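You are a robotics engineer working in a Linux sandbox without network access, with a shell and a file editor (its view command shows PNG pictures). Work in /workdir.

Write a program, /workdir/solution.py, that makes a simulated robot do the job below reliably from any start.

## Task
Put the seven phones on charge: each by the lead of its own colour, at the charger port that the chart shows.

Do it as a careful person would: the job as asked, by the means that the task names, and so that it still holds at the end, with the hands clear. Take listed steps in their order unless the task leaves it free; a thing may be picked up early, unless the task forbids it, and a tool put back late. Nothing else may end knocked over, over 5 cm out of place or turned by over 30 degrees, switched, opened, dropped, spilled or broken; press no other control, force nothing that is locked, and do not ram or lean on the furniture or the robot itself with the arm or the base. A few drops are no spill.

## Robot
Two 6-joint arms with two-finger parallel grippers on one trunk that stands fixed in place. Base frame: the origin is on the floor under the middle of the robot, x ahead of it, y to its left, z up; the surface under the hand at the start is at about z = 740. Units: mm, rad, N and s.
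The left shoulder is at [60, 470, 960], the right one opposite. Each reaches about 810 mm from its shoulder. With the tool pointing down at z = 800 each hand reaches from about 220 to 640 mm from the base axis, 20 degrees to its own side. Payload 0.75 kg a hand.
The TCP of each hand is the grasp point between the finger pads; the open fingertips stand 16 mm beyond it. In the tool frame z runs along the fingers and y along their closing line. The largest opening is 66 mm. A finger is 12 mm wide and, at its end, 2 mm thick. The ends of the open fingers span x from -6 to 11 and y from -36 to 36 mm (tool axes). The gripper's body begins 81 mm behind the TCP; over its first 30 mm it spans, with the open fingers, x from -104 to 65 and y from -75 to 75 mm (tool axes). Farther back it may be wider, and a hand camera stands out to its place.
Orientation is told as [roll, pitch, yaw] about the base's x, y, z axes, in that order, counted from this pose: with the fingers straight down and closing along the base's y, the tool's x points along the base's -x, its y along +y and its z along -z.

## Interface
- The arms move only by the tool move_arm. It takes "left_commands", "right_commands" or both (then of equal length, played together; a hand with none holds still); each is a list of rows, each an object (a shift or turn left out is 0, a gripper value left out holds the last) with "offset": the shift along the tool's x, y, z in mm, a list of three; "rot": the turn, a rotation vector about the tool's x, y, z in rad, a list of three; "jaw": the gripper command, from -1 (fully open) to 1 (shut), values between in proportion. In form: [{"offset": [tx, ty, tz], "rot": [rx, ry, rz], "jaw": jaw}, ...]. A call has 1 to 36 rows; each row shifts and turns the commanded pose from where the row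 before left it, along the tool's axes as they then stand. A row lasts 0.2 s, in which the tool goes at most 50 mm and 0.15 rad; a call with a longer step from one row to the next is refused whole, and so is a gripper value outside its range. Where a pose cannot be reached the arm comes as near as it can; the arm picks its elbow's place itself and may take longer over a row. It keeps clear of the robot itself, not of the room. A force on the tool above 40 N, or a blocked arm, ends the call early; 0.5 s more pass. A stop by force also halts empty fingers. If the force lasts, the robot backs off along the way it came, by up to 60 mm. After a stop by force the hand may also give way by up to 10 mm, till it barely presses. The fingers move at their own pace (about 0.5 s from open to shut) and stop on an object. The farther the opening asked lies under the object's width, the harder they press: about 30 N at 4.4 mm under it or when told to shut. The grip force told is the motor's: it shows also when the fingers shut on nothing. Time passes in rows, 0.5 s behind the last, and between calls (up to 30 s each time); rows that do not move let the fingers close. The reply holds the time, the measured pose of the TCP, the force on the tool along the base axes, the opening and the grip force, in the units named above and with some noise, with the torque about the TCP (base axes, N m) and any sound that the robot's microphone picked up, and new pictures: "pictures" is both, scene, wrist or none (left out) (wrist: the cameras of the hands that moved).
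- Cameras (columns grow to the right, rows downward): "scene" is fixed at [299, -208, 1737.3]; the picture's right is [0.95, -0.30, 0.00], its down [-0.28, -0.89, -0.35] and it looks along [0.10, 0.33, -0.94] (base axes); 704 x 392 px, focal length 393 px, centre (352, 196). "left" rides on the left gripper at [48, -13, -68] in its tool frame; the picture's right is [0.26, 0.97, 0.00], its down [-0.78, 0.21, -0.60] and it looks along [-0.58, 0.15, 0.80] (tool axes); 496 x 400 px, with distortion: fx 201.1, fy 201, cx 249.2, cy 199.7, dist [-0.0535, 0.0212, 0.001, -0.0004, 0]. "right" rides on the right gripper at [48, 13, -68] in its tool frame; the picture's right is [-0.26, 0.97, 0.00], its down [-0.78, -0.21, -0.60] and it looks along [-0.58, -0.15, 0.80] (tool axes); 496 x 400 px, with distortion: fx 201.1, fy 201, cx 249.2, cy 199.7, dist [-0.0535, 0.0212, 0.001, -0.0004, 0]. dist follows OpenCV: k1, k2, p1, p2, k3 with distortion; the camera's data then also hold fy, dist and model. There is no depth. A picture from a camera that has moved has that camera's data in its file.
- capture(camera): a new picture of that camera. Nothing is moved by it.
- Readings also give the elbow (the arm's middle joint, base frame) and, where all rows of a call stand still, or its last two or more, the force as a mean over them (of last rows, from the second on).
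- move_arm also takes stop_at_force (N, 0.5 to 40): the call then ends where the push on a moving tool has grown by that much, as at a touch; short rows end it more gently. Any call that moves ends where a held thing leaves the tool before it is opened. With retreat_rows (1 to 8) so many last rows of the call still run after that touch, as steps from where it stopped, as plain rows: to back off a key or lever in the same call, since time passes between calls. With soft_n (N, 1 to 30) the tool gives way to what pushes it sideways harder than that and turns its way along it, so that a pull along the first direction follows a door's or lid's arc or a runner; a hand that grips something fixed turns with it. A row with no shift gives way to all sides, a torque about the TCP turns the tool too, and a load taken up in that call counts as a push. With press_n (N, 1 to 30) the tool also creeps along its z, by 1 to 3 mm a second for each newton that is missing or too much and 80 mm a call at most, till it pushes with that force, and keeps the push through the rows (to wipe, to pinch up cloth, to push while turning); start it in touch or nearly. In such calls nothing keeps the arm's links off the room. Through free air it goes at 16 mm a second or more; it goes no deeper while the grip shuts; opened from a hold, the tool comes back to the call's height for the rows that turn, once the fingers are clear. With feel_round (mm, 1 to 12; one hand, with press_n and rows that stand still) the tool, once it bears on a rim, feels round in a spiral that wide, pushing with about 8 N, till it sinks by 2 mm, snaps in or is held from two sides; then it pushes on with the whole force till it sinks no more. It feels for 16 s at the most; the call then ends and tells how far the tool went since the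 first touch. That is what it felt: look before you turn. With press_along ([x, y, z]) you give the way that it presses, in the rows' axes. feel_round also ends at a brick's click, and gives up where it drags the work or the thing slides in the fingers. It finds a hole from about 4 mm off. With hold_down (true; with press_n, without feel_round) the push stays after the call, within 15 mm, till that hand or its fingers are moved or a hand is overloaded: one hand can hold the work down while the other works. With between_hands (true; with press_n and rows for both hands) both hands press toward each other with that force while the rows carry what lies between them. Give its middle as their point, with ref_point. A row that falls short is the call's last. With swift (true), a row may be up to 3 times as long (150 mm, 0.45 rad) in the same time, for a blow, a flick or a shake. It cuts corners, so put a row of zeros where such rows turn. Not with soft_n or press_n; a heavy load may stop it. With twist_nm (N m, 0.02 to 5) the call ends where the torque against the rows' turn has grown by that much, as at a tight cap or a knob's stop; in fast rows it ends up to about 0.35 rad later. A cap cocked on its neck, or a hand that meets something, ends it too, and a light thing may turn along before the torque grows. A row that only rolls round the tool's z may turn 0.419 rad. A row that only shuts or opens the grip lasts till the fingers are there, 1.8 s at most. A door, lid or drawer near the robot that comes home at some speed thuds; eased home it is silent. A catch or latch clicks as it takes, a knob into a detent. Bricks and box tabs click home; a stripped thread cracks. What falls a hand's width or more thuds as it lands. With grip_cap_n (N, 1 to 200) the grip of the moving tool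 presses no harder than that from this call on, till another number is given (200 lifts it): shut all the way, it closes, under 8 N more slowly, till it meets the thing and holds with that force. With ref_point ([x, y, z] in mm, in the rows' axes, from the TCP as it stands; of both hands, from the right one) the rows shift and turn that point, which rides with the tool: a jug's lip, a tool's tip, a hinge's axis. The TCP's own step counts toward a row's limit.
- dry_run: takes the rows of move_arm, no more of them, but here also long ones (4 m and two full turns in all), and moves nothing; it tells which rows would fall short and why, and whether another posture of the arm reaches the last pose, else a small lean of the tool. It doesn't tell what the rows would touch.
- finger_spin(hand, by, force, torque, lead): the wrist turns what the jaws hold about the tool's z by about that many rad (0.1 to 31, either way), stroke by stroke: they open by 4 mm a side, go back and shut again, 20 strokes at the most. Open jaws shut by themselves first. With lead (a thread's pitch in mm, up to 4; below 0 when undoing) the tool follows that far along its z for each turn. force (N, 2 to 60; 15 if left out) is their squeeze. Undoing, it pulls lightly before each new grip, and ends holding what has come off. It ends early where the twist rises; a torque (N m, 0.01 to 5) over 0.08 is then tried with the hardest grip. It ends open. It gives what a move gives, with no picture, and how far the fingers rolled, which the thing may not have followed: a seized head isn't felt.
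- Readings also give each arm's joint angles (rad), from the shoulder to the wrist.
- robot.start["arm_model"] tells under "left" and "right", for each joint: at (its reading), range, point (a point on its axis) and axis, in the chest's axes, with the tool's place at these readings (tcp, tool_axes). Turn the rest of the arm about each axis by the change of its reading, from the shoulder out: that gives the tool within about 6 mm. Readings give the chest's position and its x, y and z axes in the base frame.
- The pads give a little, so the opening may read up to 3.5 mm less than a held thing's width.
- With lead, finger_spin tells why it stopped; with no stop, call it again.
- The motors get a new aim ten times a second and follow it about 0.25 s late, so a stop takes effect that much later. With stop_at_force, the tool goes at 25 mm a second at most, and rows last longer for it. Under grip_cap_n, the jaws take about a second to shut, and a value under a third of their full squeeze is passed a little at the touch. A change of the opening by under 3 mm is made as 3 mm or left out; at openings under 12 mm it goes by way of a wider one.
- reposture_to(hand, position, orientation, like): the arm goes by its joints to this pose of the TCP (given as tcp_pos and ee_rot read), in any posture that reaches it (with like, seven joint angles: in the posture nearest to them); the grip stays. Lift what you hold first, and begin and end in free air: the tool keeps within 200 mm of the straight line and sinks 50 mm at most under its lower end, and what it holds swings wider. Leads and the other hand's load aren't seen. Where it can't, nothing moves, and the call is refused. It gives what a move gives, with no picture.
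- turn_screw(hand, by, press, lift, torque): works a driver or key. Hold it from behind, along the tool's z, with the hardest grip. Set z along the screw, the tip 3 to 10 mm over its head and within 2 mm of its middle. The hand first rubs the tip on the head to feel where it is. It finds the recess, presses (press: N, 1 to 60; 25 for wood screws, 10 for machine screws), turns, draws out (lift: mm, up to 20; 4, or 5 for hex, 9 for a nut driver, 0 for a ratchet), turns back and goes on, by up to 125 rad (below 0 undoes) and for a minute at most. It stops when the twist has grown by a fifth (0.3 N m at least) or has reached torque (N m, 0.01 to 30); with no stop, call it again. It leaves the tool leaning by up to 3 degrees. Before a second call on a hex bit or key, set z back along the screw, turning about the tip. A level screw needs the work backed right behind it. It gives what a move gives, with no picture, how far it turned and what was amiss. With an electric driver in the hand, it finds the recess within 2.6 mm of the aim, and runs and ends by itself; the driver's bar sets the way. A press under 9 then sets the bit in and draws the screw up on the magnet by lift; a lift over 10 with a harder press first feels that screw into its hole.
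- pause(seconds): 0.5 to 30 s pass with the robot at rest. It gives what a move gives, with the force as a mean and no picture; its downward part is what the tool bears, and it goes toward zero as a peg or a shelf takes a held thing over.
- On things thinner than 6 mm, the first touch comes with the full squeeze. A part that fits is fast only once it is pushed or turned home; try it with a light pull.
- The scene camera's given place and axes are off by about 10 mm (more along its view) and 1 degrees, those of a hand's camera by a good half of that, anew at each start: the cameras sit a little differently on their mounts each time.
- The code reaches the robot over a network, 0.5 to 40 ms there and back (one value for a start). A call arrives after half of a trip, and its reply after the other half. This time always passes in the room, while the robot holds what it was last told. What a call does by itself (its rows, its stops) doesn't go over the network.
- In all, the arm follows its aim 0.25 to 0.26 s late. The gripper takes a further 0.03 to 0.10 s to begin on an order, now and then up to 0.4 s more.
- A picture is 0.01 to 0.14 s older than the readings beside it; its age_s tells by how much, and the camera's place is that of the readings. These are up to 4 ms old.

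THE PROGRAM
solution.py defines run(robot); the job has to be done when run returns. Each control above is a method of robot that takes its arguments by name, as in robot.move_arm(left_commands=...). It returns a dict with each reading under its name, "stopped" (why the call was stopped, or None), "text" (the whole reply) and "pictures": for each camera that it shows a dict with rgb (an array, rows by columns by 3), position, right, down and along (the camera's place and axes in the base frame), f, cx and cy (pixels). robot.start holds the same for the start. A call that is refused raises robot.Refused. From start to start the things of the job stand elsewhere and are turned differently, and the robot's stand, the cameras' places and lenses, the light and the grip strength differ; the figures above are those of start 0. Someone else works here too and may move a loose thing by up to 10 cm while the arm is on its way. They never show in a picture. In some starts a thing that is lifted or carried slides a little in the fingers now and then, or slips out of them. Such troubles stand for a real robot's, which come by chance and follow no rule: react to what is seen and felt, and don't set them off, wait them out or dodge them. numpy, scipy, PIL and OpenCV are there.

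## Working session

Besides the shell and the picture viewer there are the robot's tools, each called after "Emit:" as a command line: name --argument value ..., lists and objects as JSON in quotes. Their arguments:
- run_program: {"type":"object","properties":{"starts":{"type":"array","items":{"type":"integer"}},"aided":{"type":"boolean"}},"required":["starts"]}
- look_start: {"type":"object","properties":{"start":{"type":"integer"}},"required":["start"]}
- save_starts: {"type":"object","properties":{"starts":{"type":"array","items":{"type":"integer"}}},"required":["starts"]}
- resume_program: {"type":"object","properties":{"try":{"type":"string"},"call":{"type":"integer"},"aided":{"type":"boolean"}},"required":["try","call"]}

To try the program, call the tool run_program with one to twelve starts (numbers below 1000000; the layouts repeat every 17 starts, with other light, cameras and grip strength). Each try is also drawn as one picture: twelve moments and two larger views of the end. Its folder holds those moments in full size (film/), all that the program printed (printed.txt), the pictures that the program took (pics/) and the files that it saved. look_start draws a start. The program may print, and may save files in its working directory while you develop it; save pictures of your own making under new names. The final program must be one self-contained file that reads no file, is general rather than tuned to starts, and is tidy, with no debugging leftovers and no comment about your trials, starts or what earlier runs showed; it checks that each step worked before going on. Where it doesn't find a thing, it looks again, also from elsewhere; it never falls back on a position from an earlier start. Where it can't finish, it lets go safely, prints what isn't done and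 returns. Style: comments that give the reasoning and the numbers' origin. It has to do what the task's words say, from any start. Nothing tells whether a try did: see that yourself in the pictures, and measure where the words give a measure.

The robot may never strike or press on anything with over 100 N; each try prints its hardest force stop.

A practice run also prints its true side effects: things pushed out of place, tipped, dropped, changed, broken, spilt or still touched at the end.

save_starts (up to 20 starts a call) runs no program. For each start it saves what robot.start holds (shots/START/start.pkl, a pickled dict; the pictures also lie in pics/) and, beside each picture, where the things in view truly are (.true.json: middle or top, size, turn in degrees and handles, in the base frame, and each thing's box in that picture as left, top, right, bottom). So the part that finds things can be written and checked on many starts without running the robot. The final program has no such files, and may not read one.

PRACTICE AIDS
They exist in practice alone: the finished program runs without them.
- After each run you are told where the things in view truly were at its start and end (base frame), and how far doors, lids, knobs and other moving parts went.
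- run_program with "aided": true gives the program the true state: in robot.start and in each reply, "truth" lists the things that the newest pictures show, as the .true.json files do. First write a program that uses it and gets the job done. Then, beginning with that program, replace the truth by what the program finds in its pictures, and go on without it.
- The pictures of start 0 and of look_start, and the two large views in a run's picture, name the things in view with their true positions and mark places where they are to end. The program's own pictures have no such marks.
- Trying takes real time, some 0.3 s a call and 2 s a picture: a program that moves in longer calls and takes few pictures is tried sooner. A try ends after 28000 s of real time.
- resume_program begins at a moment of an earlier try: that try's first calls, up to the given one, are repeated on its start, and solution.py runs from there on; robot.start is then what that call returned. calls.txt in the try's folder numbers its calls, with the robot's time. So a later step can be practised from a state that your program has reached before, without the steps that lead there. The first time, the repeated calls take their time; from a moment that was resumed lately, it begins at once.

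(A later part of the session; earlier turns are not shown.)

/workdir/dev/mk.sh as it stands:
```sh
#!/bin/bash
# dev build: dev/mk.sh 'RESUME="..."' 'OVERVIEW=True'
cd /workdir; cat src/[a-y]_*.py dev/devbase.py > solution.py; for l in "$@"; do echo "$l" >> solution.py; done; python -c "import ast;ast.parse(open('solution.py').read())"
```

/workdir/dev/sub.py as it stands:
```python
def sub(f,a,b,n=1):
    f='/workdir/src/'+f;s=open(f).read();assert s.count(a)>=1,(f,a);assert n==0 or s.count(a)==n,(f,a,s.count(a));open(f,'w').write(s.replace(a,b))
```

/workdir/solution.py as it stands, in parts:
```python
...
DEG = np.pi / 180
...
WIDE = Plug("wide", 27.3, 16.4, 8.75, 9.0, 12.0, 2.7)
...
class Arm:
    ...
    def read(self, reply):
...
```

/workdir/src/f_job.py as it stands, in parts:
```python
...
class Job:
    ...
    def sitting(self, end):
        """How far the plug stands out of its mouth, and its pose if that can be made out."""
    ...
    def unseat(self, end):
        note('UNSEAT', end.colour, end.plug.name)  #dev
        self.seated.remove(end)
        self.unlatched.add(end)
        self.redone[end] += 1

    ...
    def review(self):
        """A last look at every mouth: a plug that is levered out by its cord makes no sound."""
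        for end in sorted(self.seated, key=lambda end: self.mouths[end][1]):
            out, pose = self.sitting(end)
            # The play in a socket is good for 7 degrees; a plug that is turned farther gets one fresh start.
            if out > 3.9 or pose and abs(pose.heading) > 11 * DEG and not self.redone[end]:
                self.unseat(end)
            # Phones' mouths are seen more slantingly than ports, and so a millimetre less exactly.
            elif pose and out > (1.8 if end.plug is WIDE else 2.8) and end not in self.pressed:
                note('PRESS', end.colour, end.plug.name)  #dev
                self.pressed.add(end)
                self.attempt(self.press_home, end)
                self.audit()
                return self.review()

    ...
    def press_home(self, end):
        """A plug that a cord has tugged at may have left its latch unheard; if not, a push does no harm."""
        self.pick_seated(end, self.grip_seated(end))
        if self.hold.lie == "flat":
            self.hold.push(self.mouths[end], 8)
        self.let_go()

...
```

View /workdir/v/l1.png

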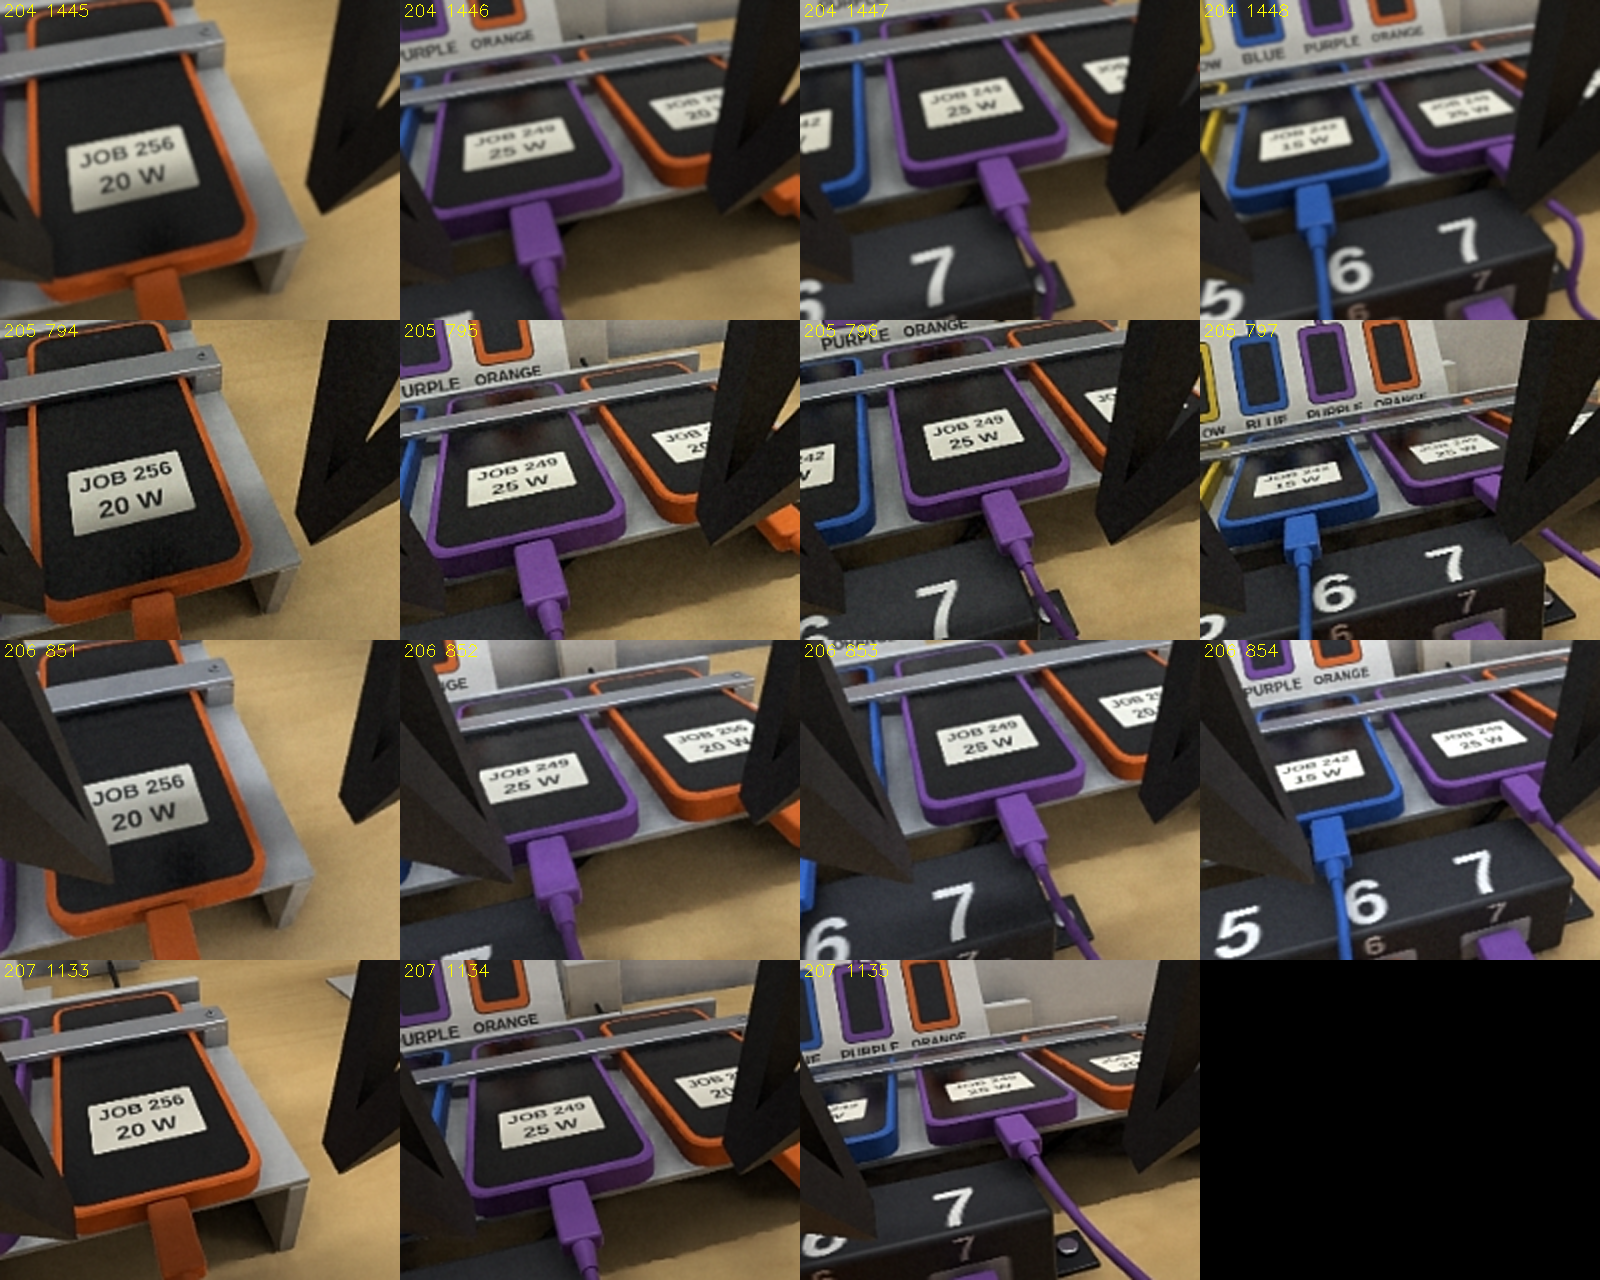

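View /workdir/v/l2.png

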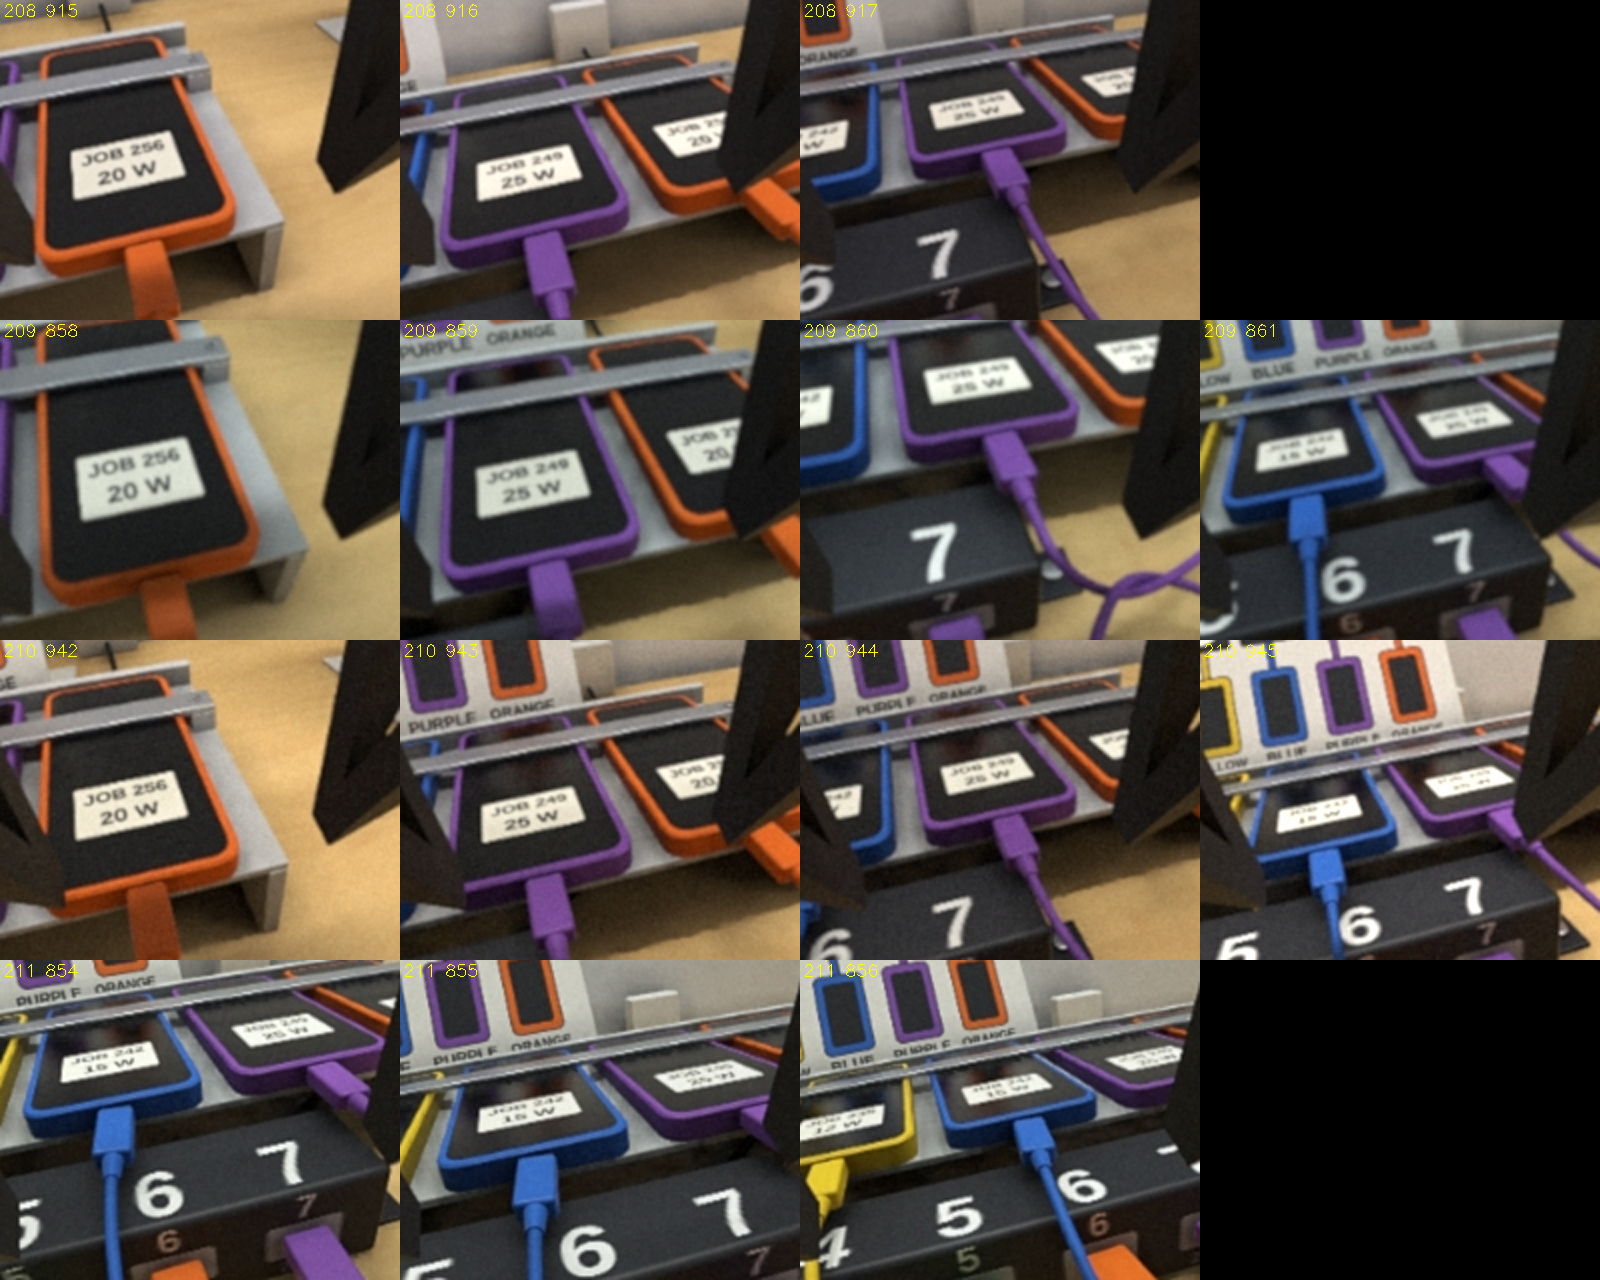

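View /workdir/v/l3.png

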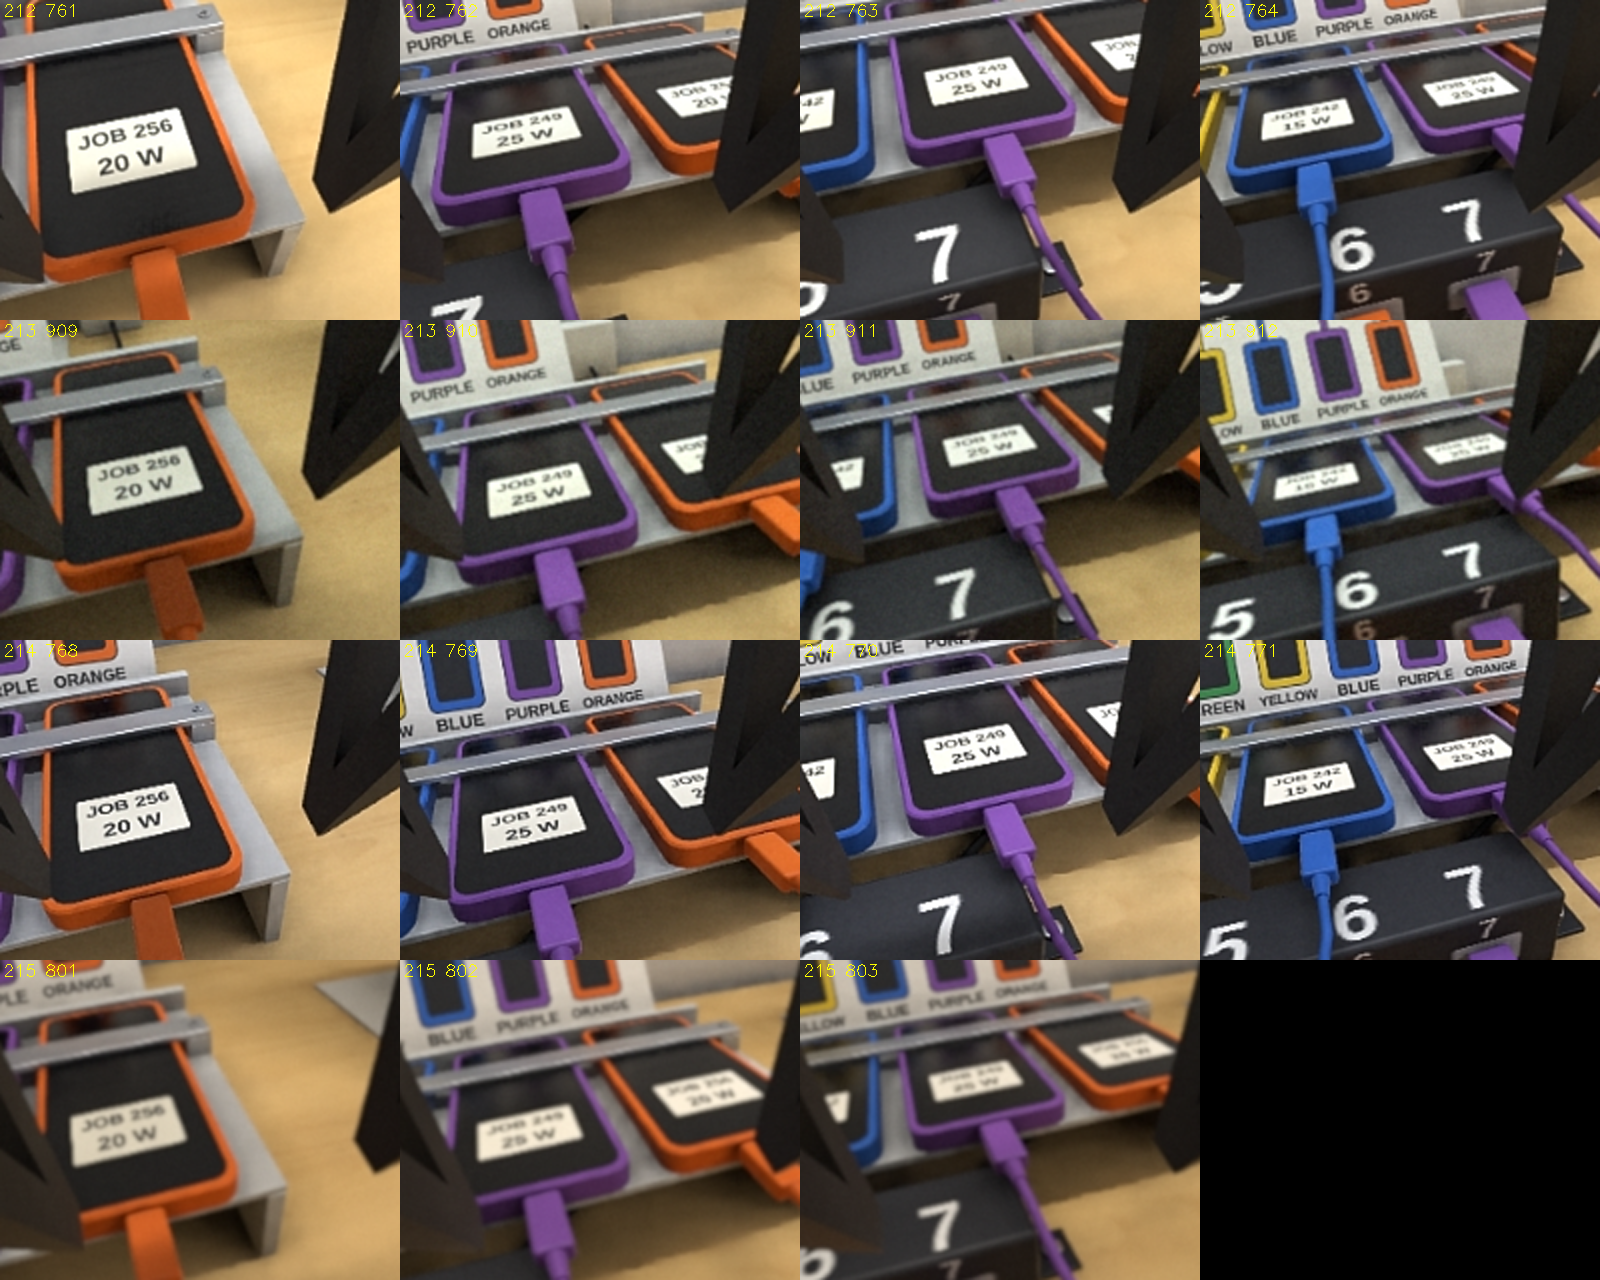

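```bash
cd /workdir && cat > dev/last.py <<'E'
import sys,glob,cv2,numpy as np,os
# run which starts...: pictures of the last review (0 narrow orange, 1 narrow purple, 2 wide purple, 3 wide orange)
ims=[];num=lambda f:int(os.path.basename(f).split('_')[0])
for s in sys.argv[3:]:
    fs=sorted(glob.glob(f'/workdir/runs/{sys.argv[1]}_start{s}/pics/*.png'),key=num)
    j=len(fs)-1
    while num(fs[j])-num(fs[j-1])<=3: j-=1
    print(s,[os.path.basename(f)[:-4].replace('_right','r').replace('_left','l') for f in fs[j:]])
    for w in sys.argv[2].split(','):
        f=fs[j+int(w)]
        im=cv2.imread(f)[::-1,::-1][215:365,150:350]
        im=cv2.resize(im,None,fx=2,fy=2,interpolation=cv2.INTER_CUBIC)
        cv2.putText(im,f'{s} {num(f)}',(3,16),0,.55,(0,255,255),1);ims.append(im)
while len(ims)%4: ims.append(np.zeros_like(ims[0]))
cv2.imwrite('/workdir/v/a.png',np.vstack([np.hstack(ims[i:i+4]) for i in range(0,len(ims),4)]))
E
python dev/last.py 040 0,1,2,3 211 >/dev/null; cp v/a.png v/l2.png; python dev/last.py 040 3 204 205 206 207 208 209 210 211 212 213 214 215; python -c "
import cv2,numpy as np
cv2.imwrite('v/l1.png',np.vstack([cv2.imread('v/a.png'),cv2.imread('v/l2.png')]))"
```

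```text
204 ['1445r', '1446r', '1447r', '1448r', '1449r', '1451l', '1452l', '1454l', '1455l', '1456l', '1457l', '1458l', '1459l', '1460l']
205 ['794r', '795r', '796r', '797r', '798r', '800l', '801l', '802l', '803l', '804l', '805l', '806l', '807l', '808l']
206 ['851r', '852r', '853r', '854r', '855r', '857l', '858l', '859l', '860l', '861l', '862l', '863l', '864l', '865l']
207 ['1133r', '1134r', '1135r', '1137l', '1138l', '1139l', '1140l', '1141l', '1142l', '1143l', '1144l', '1145l', '1146l', '1147l', '1148l', '1149l', '1150l', '1151l', '1152l']
208 ['915r', '916r', '917r', '919l', '920l', '921l', '922l', '923l', '924l', '925l', '926l', '927l', '928l', '929l']
209 ['858r', '859r', '860r', '861r', '862r', '864l', '865l', '866l', '867l', '868l', '869l', '870l', '871l', '872l']
210 ['942r', '943r', '944r', '945r', '946r', '948l', '949l', '950l', '951l', '952l', '953l', '954l', '955l', '956l']
211 ['850r', '851r', '852r', '854r', '855r', '856r', '858l', '859l', '860l', '861l', '862l', '863l', '864l', '865l']
212 ['761r', '762r', '763r', '764r', '765r', '767l', '769l', '770l', '771l', '772l', '773l', '774l', '775l', '776l']
213 ['909r', '910r', '911r', '912r', '913r', '915l', '916l', '917l', '918l', '919l', '920l', '921l', '922l', '923l']
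214 ['768r', '769r', '770r', '771r', '772r', '774l', '775l', '776l', '777l', '778l', '779l', '780l', '781l', '783l']
215 ['801r', '802r', '803r', '805l', '806l', '807l', '808l', '809l', '810l', '811l', '812l', '813l', '814l', '815l', '816l']
```

View /workdir/v/l1.png

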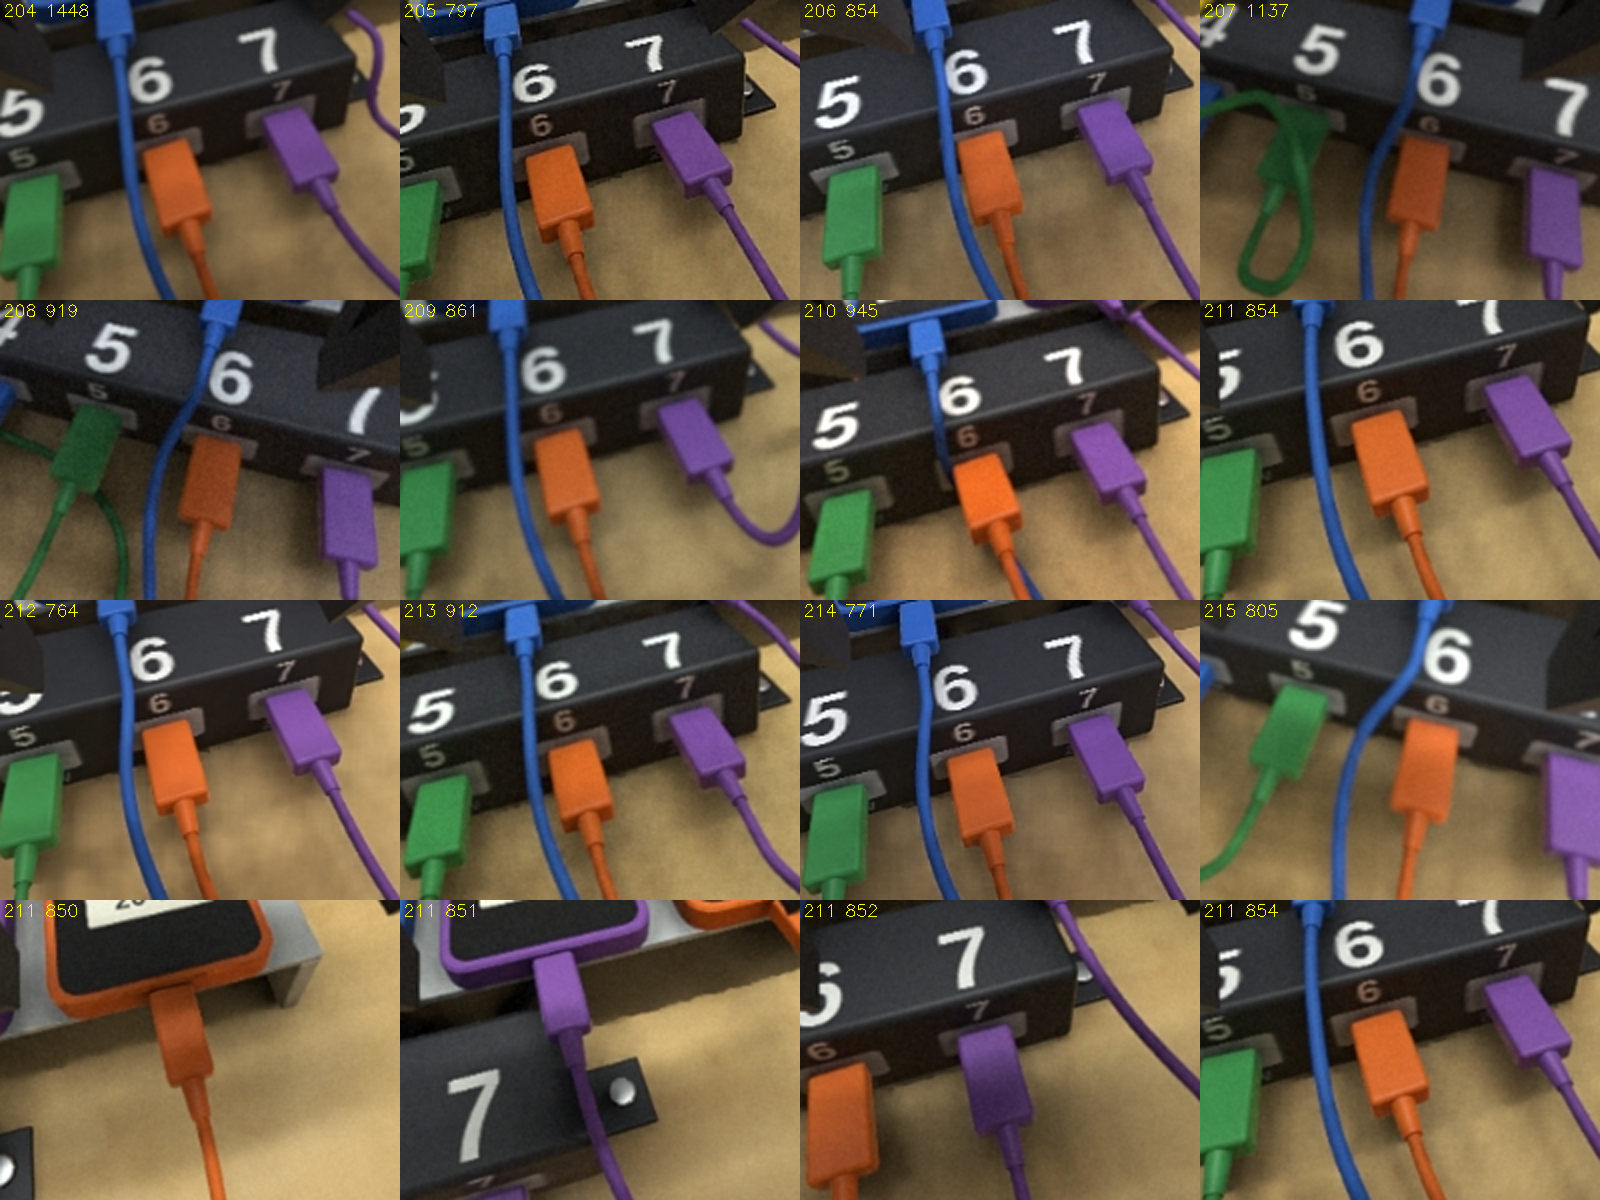

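```bash
cd /workdir; python - <<'E'
import cv2,numpy as np
ims=[]
for s,n in ((204,'1454_left'),(204,'1452_left'),(211,'855_right'),(213,'918_left'),(213,'919_left'),(213,'920_left')):
    im=cv2.imread(f'runs/040_start{s}/pics/{n}.png')[::-1,::-1][160:400,100:400]
    im=cv2.resize(im,None,fx=1.75,fy=1.75,interpolation=cv2.INTER_CUBIC);cv2.putText(im,f'{s} {n}',(3,16),0,.55,(0,255,255),1);ims.append(im)
cv2.imwrite('v/a.png',np.vstack([np.hstack(ims[:3]),np.hstack(ims[3:])]))
E
```

```text
(no output)
```

View /workdir/v/a.png

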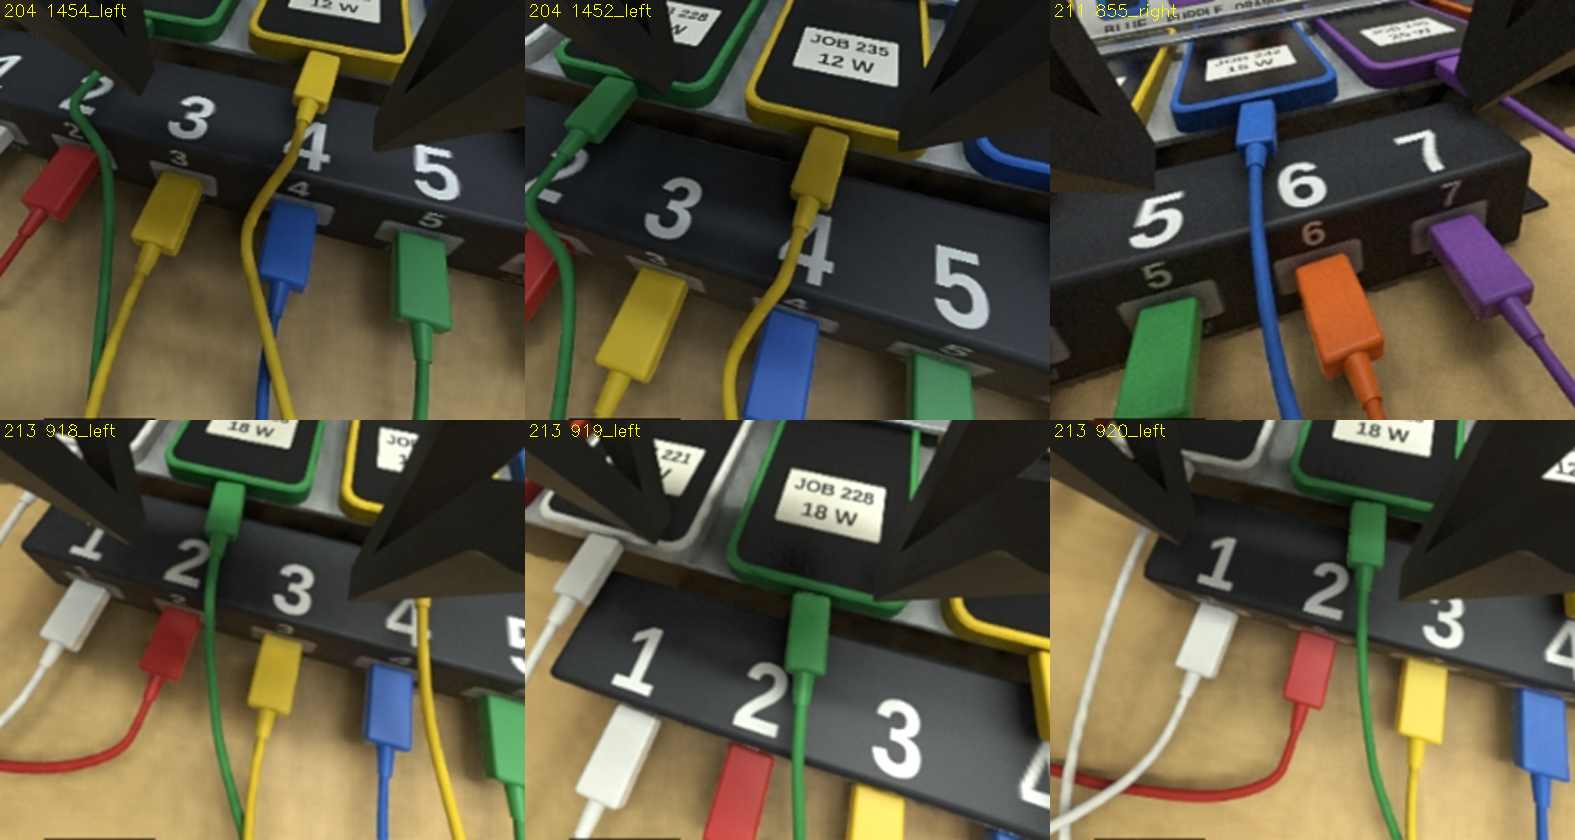

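```bash
cd /workdir && grep -h "sitting" runs/039_start154/notes.txt | head -5; grep -n "def tru" -A8 dev/devbase.py; grep -c "PRESS" runs/03[3-9]_*/notes.txt | grep -v ":0"; python - <<'E'
import glob,re,numpy as np
rows=[]
for f in sorted(glob.glob('runs/039_*/notes.txt')+glob.glob('runs/033_*/notes.txt')):
    for l in open(f):
        if 'sitting' in l:
            v=re.findall(r'-?\d+\.?\d*(?:e-?\d+)?',l.split('sitting')[1])
            rows.append((f[5:17],l.split('sitting')[1].split()[:2],list(map(float,v))))
print(len(rows))
for kind in ('narrow','wide'):
    r=[x for x in rows if x[1][1]==kind and len(x[2])>=11 and x[2][0]>0.6]
    e=np.array([[x[2][6],(x[2][10]+180)%180-90,x[2][1],x[2][7]] for x in r])
    d=e[:,0]-e[:,1]
    print(kind,len(e),np.percentile(d,[1,5,25,50,75,95,99]).round(1), 'true yaw',np.percentile(e[:,1],[1,5,25,50,75,95,99]))
    for x,y in zip(r,e):
        if abs(y[0])>4 or abs(y[1])>4: print('  ',x[0],x[1][0],x[2][0],y)
E
```

```text
#708   sitting orange narrow 0.90 [ 0.25 -0.02 -0.29 -0.69 -1.13 -0.74] None
#709   sitting purple narrow 0.88 [-1.2   0.06  0.43  0.52  1.83  0.4 ] None
#710   sitting purple wide 0.71 [-0.21  0.13  0.36  0.23  2.26  0.07] None
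#711   sitting orange wide 0.88 [-0.7  -0.18  0.28  0.74 -0.52  3.82] None
#712   sitting blue narrow 0.94 [-1.85 -0.01  0.33  0.12  2.05 -0.29] ([550.0, 6.0, 795.0] -91.00 92)
51:def tru(r,name):
52-    for t in r.get('truth') or []:
53-        if t['name']==name: return t['centre'],t['yaw'],t['tilt']
54-def extra(r):
55-    return [l for l in r['text'].split('\n') if not l.startswith(('left','right','chest','clock'))]
56-PORTS=dict(red=2,white=1,green=5,yellow=3,blue=4,purple=7,orange=6);SLOTS=dict(zip('red white green yellow blue purple orange'.split(),range(7)))
57-def ortho(pic,cam,z=4.0,sc=1.5,box=(110,-290,330,-330)):
58-    x,y=np.meshgrid(np.arange(box[0],box[1],-1/sc),np.arange(box[2],box[3],-1/sc),indexing='ij')
59-    uv=pic.pixels(cam.inv()(np.stack([x,y,np.full_like(x,z)],-1)))
runs/038_start114/notes.txt:1
runs/039_start160/notes.txt:1
329
narrow 115 [-0.8 -0.7 -0.4 -0.2  0.1  0.4  0.7] true yaw [-2.86 -2.    0.    0.    0.    2.    3.86]
wide 120 [-1.8 -1.5 -0.7 -0.4  0.   0.7  1.9] true yaw [-2.81 -2.   -1.    0.    0.    1.05  3.  ]
   033_start114 blue 0.67 [  5.37   6.    -2.31 498.  ]
   039_start158 blue 0.72 [  5.11   3.    -1.23 500.  ]
```

```bash
cd /workdir && for r in 038_start114 039_start160; do grep -B2 -A45 "PRESS" runs/$r/notes.txt | grep -v "  down" | cut -c1-150 | head -42; echo; done; cat dev/res.py; sed -n 1,50p dev/devbase.py
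```

```text
#7   sitting green wide 0.93 [-1.18 -0.14  0.41  1.17  2.05 -2.24] ([500.0, 94.0, 760.0] -91.00 91)
#8   sitting blue wide 0.72 [-2.3  -0.5  -0.12 -0.56 -0.45  6.08] ([498.0, 138.0, 760.0] -84.00 90)
#8 PRESS blue wide
#8   grip (14 4.66 left 30.00 12 0.00)
#17   shut 15.90 31.30 [ 2.4   0.05  3.69 -1.02 -0.81  0.25]
#18   push 2.00 [ 8.37 -0.11 -0.03] [-3.4 -0.2  5.7] False False
#19   push 4.00 [ 8.41 -0.    0.02] [-6.9  1.   4.4] False False
#20   push 6.00 [ 8.51  0.04 -0.07] [-8.5  0.4  3.5] False False
#21   push 8.00 [ 8.61  0.04 -0.07] [-9.5  1.2  4.9] False False
#22   push 10.00 [ 8.6   0.11 -0.08] [-13.3   3.    4. ] False False
#23   push 12.00 [ 8.67  0.14 -0.12] [-15.6   2.2   4.6] False False
#24   push 14.00 [10.35  0.33 -0.05] [-16.4   3.2   2.5] False False
#25   push 16.00 [10.62  0.37 -0.1 ] [-19.7   4.1   3.9] False False
#26   push 18.00 [10.66  0.45 -0.18] [-26.3   8.7   5.7] False False
#27   push 20.00 [10.87  0.57 -0.26] [-31.6   8.4   7.3] False False
#28   push 28.00 [12.37  0.28 -0.03] [ 0.4 -0.2  3.6] False True
#29   relaxed [12.2   0.11  0.13] [ 4.8 -4.4  3.6] False
#34   sitting orange narrow 0.81 [-0.82  0.04  0.34  0.32  5.95  0.49] None
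#35   sitting purple narrow 0.93 [-1.57  0.03  0.22  1.24  0.08  1.82] None
#36   sitting purple wide 0.99 [-0.89  0.17  0.45  0.    0.49 -2.28] None
#38   sitting orange wide 0.96 [-0.62 -0.12  0.27 -0.43  1.97  0.2 ] None
#39   sitting blue narrow 0.96 [-1.08 -0.15  0.45  0.01  2.43 -0.63] ([550.0, 56.0, 795.0] -90.00 90)
#40   sitting green wide 0.98 [-1.12 -0.01  0.36  0.99  1.49 -2.17] ([500.0, 94.0, 760.0] -91.00 91)
#41   sitting blue wide 0.55 [-0.33  0.17  0.17  0.57  0.82 -0.03] ([500.0, 140.0, 760.0] -90.00 92)
#42   sitting blue wide 0.72 [-0.53  0.36  0.39 -0.84 -0.51  0.1 ] ([500.0, 140.0, 760.0] -90.00 92)
#43   sitting yellow narrow 1.00 [-0.96 -0.09  0.55  0.58  2.66 -1.32] ([550.0, 140.0, 795.0] -91.00 91)
#44   sitting yellow wide 0.85 [-0.78  0.18 -0.12  1.04 -1.85 -0.63] ([500.0, 186.0, 760.0] -91.00 91)
#45   sitting green narrow 1.00 [-0.63 -0.07  0.42 -0.04  3.25  0.19] ([550.0, 224.0, 796.0] -90.00 87)
#46   sitting red wide 0.70 [-0.69 -0.51  0.29  0.11  2.38 -1.95] ([500.0, 232.0, 760.0] -91.00 91)
#47   sitting white wide 1.00 [-0.58 -0.04  0.35  0.15 -1.65 -0.51] ([500.0, 278.0, 760.0] -90.00 92)
#48   sitting white narrow 0.79 [-0.46 -0.09  0.32  0.2  -0.26 -0.36] ([550.0, 308.0, 795.0] -90.00 90)
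#49   sitting red narrow 0.95 [-0.54 -0.05 -0.02  0.23  0.82 -0.11] ([550.0, 392.0, 796.0] -90.00 88)

#704   sitting green narrow 0.94 [-0.45  0.18  0.18 -0.04  1.16 -0.12] ([550.0, 174.0, 795.0] -90.00 91)
#705   sitting red wide 0.91 [ -1.95  -0.44  -0.01   0.18 -19.33  -1.58] ([500.0, 182.0, 760.0] -91.00 91)
#705 PRESS red wide
#705   grip (14 7.88 left 30.00 21 0.00)
#714   shut 15.80 32.10 [ 1.91 -0.65  0.75 -1.2   0.    0.58]
#715   push 2.00 [ 8.42 -0.64 -0.1 ] [-6.3  4.6  4.8] False False
#716   push 4.00 [ 8.4  -0.74 -0.15] [-8.2  3.8  6.3] False False
#717   push 6.00 [ 8.45 -0.75 -0.09] [-10.3   5.6   4.1] False False
#718   push 8.00 [ 8.53 -0.82 -0.22] [-12.8   4.3   3.1] False False
#719   push 10.00 [ 8.64 -0.93 -0.3 ] [-15.   5.   4.] False False
#720   push 12.00 [ 8.74 -0.93 -0.3 ] [-13.8   1.5   4.3] False False
#721   push 14.00 [ 8.95 -0.82 -0.3 ] [-15.5   2.8   4.2] False False
#722   push 16.00 [ 8.95 -1.   -0.24] [-19.8   4.4   4. ] False False
#723   push 18.00 [ 9.06 -0.64 -0.24] [-21.2   3.6   5.1] False False
#724   push 20.00 [ 9.17 -0.84 -0.34] [-24.8   5.3   4.9] False False
#725   push 22.00 [ 9.19 -0.78 -0.22] [-29.4   7.6   4.4] False False
#726   push 24.00 [ 9.29 -0.8  -0.33] [-29.7   6.6   4.9] False False
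#727   push 26.00 [ 9.38 -0.9  -0.38] [-33.2   7.6   5.9] False False
#728   push 34.00 [11.51 -0.72  0.01] [-38.4   7.1   4.3] False False
#729   push 42.00 [20.74  0.33  2.89] [ 1.  -1.9  2.3] False True
#730   relaxed [20.68  0.33  3.11] [-0.5  3.2  3.9] False
#735   sitting orange narrow 0.91 [ 0.2  -0.08 -0.5  -0.29 -1.06  0.  ] None
#736   sitting purple narrow 0.90 [-1.08  0.23  0.45 -0.04  1.95  0.65] None
#737   sitting purple wide 0.77 [-0.39  0.26  0.6  -0.01  0.96  0.03] None
#738   sitting orange wide 0.88 [-0.52 -0.27  0.08  1.29 -1.51  3.63] None
#739   sitting blue narrow 0.91 [-1.88 -0.01  0.39  0.1   1.28 -1.23] ([550.0, 6.0, 795.0] -91.00 92)
#741   sitting green wide 0.91 [-0.8  -0.14  0.26  0.62  1.71 -1.74] ([500.0, 44.0, 760.0] -91.00 90)
#742   sitting yellow narrow 1.00 [-0.82  0.08  0.49 -0.27  2.25 -0.18] ([550.0, 90.0, 795.0] -90.00 91)
#743   sitting blue wide 0.76 [-0.92 -0.21  0.19 -0.3   1.72 -0.54] ([500.0, 90.0, 760.0] -89.00 91)
#744   sitting yellow wide 0.98 [-0.65  0.12 -0.07  0.22  0.02 -0.16] ([500.0, 136.0, 760.0] -90.00 91)
#745   sitting green narrow 1.00 [-0.46 -0.02  0.17 -0.26  2.52  1.08] ([550.0, 173.0, 795.0] -89.00 90)
#746   sitting red wide 0.76 [-0.51 -0.31  0.54 -0.08  1.7  -0.43] ([500.0, 182.0, 760.0] -90.00 90)
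#747   sitting white wide 0.87 [-0.79  0.17  0.89  0.1  -1.34 -0.44] ([500.0, 228.0, 760.0] -90.00 91)
#748   sitting white narrow 1.00 [-0.32  0.02  0.02  0.72  2.7  -0.11] ([550.0, 258.0, 795.0] -90.00 90)
#749   sitting red narrow 0.91 [-0.62 -0.21 -0.19  0.1   1.36  1.52] ([550.0, 341.0, 796.0] -88.00 89)

# dev/res.py 033_106:318:"job.current='green';job.plug_in()" ...
import sys,pickle,glob,os
T={}
for a in sys.argv[1:]:
    run,n,code=a.split(':',2);d=glob.glob('/workdir/runs/'+run.replace('_','_start'))[0]
    start,logs=pickle.load(open(d+'/log.pkl','rb'));l=[l for l in logs if l['n']==int(n)][0]
    assert os.path.exists(d+'/job%s.pkl'%n)
    T[tuple(l['r']['left_tcp_pos']+l['r']['right_tcp_pos'])]=(d+'/job%s.pkl'%n,code)
os.system('dev/mk.sh')
open('solution.py','a').write('''
TAB=%r
_run=run
def run(robot):
    global RESUME
    here=np.r_[robot.start['left_tcp_pos'],robot.start['right_tcp_pos']]
    RESUME,code=TAB[min(TAB,key=lambda k:abs(here-k).sum())]
    if code: Job.work=lambda job:exec(code,globals(),dict(job=job))
    _run(robot)
'''%T)


import pickle, time, os, sys, gzip
np.set_printoptions(suppress=True, linewidth=200, precision=2, legacy='1.25')
SC=np.r_[1,1,1,57.3,57.3,57.3]
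RESUME=None;CAP=1000;OVERVIEW=False;DBG=[];LOG=[];SNAPS=[];NOTE=[];CALL=[0]
class Spy:
    """records every call"""
    def __init__(s,robot): s.robot=robot;s.start=robot.start;s.Refused=robot.Refused;s.n=0
    def __getattr__(s,name):
        f=getattr(s.robot,name)
        def g(**k):
            r=f(**k);s.n+=1;CALL[0]=s.n
            LOG.append(dict(n=s.n,name=name,args=k,r=dict(r,pictures={c:{a:b for a,b in p.items() if a!='rgb'} for c,p in r['pictures'].items()})));return r
        return g
def fmt(x):
    if isinstance(x,(float,np.floating)): return '%.2f'%x
    if isinstance(x,tuple): return '('+' '.join(fmt(y) for y in x)+')'
    return str(x)
def note(*a):
    with open('notes.txt','a') as f: f.write('#%d '%CALL[0]+' '.join(fmt(x) for x in a)+'\n')
def show(pic,cam,items,sc=3,box=None):
    im=cv2.resize(pic.rgb[:,:,::-1],None,fx=sc,fy=sc,interpolation=cv2.INTER_CUBIC).clip(0,255).astype(np.uint8)
    for plug,pose in items:
        e=plug_outline(plug,(pose.inv()@cam).p);uv=pic.pixels(cam.inv()(pose(e.points)))
        for u in uv[::2]: cv2.circle(im,(int((u[0]+.5)*sc),int((u[1]+.5)*sc)),1,(255,255,0) if plug is WIDE else (255,0,255),-1)
        u=pic.pixels(cam.inv()(pose([plug.tongue,0,0])));cv2.circle(im,(int((u[0]+.5)*sc),int((u[1]+.5)*sc)),1,(0,0,255),-1)
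    if box:
        u=pic.pixels(cam.inv()(items[0][1]([-8,0,0])));im=cv2.getRectSubPix(im,(box*sc,box*sc),(float(u[0]*sc),float(u[1]*sc)))
    return im[::-1,::-1].copy()
def snap(pic,cam,plug,pose):
    os.makedirs('snaps',exist_ok=True);im=show(pic,cam,[(plug,pose)],3,100);cv2.putText(im,str(CALL[0]),(3,14),0,.5,(255,255,255),1)
    SNAPS.append(0);cv2.imwrite('snaps/%04d_%d.png'%(CALL[0],len(SNAPS)),im)
def save_job(job,name=None):
    k=lambda e:(e.colour,e.plug.name)
    pickle.dump(dict(arms={a.side:dict(state=a.state,doubt=a.doubt,wood=a.wood,mount=(a.mount.R,a.mount.p),command=(a.command.R,a.command.p)) for a in job.arms},
      parked=[a.side for a in job.parked],seen={k(e):(v.R,v.p) for e,v in job.seen.items()},seated=[k(e) for e in job.seated],unlatched=[k(e) for e in job.unlatched],popped={k(e):v for e,v in job.redone.items()},drags={k(e):v for e,v in job.drags.items()},
      mouths={k(e):v for e,v in job.mouths.items()},current=job.current,untidy=job.untidy,latched=sum(a.snaps-a.pops for a in job.arms),leads={c:(10*v).astype(np.uint8) for c,v in job.leads.items()}),gzip.open(name or 'job%d.pkl'%CALL[0],'wb',1))
def load_job(job,name):
    d=pickle.load((gzip.open if open(name,'rb').read(2)==b'\x1f\x8b' else open)(name,'rb'));E=lambda k:End(k[0],{'wide':WIDE,'narrow':NARROW}[k[1]])
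    for a in job.arms:
        v=d['arms'][a.side];a.state=v['state'];a.doubt=v['doubt'];a.wood=v['wood'];a.mount=Pose(*v['mount']);a.command=Pose(*v['command'])
    job.parked={a for a in job.arms if a.side in d['parked']}
    job.seen={E(k):Pose(*v) for k,v in d['seen'].items()};job.seated={E(k) for k in d['seated']};job.unlatched={E(k) for k in d.get('unlatched',())}
    for a in job.arms: a.snaps=a.pops=0
    job.arms[0].snaps=d.get('latched',len(job.seated))
    job.redone=Counter({E(k):v for k,v in d.get('popped',{}).items()});job.drags=Counter({E(k):v for k,v in d.get('drags',{}).items()})
    job.mouths={E(k):v for k,v in d['mouths'].items()};job.current=d.get('current');job.untidy=d.get('untidy',set());job.leads={c:np.where(v==3,.1,v/10).astype(np.float32) for c,v in d.get('leads',job.leads).items()}
def dump(start=None):
    pickle.dump((start,LOG),open('log.pkl','wb'))
```

```bash
cd /workdir && python - <<'E'
exec(open('dev/sub.py').read())
sub('f_job.py','''            out, pose = self.sitting(end)
            # The play in a socket is good for 7 degrees; a plug that is turned farther gets one fresh start.
            if out > 3.9 or pose and abs(pose.heading) > 11 * DEG and not self.redone[end]:
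                self.unseat(end)
            # Phones' mouths are seen more slantingly than ports, and so a millimetre less exactly.
            elif pose and out > (1.8 if end.plug is WIDE else 2.8) and end not in self.pressed:
''','''            out, pose = self.sitting(end)
            cocked = abs(pose.heading) / DEG if pose else 0
            # The play in a socket is good for 7 degrees; a plug that is turned farther gets one fresh start.
            if out > 3.9 or cocked > 11 and not self.redone[end]:
                self.unseat(end)
            # Phones' mouths are seen more slantingly than ports, and so a millimetre less exactly.
            # Beyond 5 degrees a plug's corner bears on the face and draws the tongue back.
            elif pose and (out > (1.8 if end.plug is WIDE else 2.8) or cocked > 5) and end not in self.pressed:
''')
sub('f_job.py','''        """A plug that a cord has tugged at may have left its latch unheard; if not, a push does no harm."""''','''        """Squares and pushes a plug that its cord has tugged at, and that may have left its latch unheard."""''')
E
dev/mk.sh 'def _w(job):' '    job.seated=set(job.mouths);job.arms[0].snaps=14' '    for e in job.mouths: job.seen[e]=Pose(p=job.mouths[e])' '    job.review();print("pressed",[(e.colour,e.plug.name) for e in job.pressed],"snaps",[(a.snaps,a.pops) for a in job.arms])' 'Job.work=_w'; tail -6 solution.py
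```

```text
    os.makedirs('over',exist_ok=True);cv2.imwrite('over/%04d.png'%CALL[0],im)
def _w(job):
    job.seated=set(job.mouths);job.arms[0].snaps=14
    for e in job.mouths: job.seen[e]=Pose(p=job.mouths[e])
    job.review();print("pressed",[(e.colour,e.plug.name) for e in job.pressed],"snaps",[(a.snaps,a.pops) for a in job.arms])
Job.work=_w
```

Emit:
resume_program --try "040_start211" --call 802 --aided true

```text
start 211: the program ran to its end; ended at 1563 s after 67 calls; force stops 6, the hardest at 40 N; side effects: none; picture: runs/041_start211/film.png
truly, at the start (base frame, mm): red lead middle [273.0, 314.0, 742.0]; wide red plug middle [381.0, 294.0, 744.0], turned -113.0 degrees; narrow red plug middle [361.0, 252.0, 744.0], turned -113.0 degrees; white lead middle [389.0, 362.0, 742.0]; wide white plug middle [475.0, 430.0, 744.0], turned -64.0 degrees; narrow white plug middle [494.0, 388.0, 744.0], turned -64.0 degrees; green lead middle [348.0, 129.0, 742.0]; wide green plug middle [458.0, 124.0, 744.0], turned -104.0 degrees; narrow green plug middle [445.0, 80.0, 744.0], turned -104.0 degrees; yellow lead middle [264.0, 212.0, 743.0]; wide yellow plug middle [370.0, 177.0, 744.0], turned -120.0 degrees; narrow yellow plug middle [342.0, 139.0, 744.0], turned -119.0 degrees; blue lead middle [264.0, -111.0, 742.0]; wide blue plug middle [367.0, -72.0, 744.0], turned -81.0 degrees; narrow blue plug middle [371.0, -117.0, 744.0], turned -81.0 degrees; purple lead middle [333.0, -38.0, 742.0]
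truly, at the end (base frame, mm): red lead middle [449.0, 275.0, 761.0]; wide red plug middle [500.0, 182.0, 760.0], turned -90.0 degrees; narrow red plug middle [550.0, 342.0, 795.0], turned -89.0 degrees; white lead middle [442.0, 282.0, 764.0]; wide white plug middle [500.0, 228.0, 760.0], turned -90.0 degrees; narrow white plug middle [550.0, 258.0, 795.0], turned -90.0 degrees; green lead middle [444.0, 130.0, 759.0]; wide green plug middle [500.0, 45.0, 760.0], turned -92.0 degrees; narrow green plug middle [550.0, 174.0, 795.0], turned -88.0 degrees; yellow lead middle [430.0, 84.0, 762.0]; wide yellow plug middle [500.0, 136.0, 760.0], turned -90.0 degrees; narrow yellow plug middle [550.0, 90.0, 795.0], turned -89.0 degrees; blue lead middle [427.0, 26.0, 759.0]; wide blue plug middle [500.0, 90.0, 760.0], turned -89.0 degrees; narrow blue plug middle [550.0, 6.0, 795.0], turned -89.0 degrees; purple lead middle [431.0, -93.0, 763.0]
pressed [('blue', 'narrow')] snaps [(14, 0), (0, 0)]
All seven phones are on charge.
```

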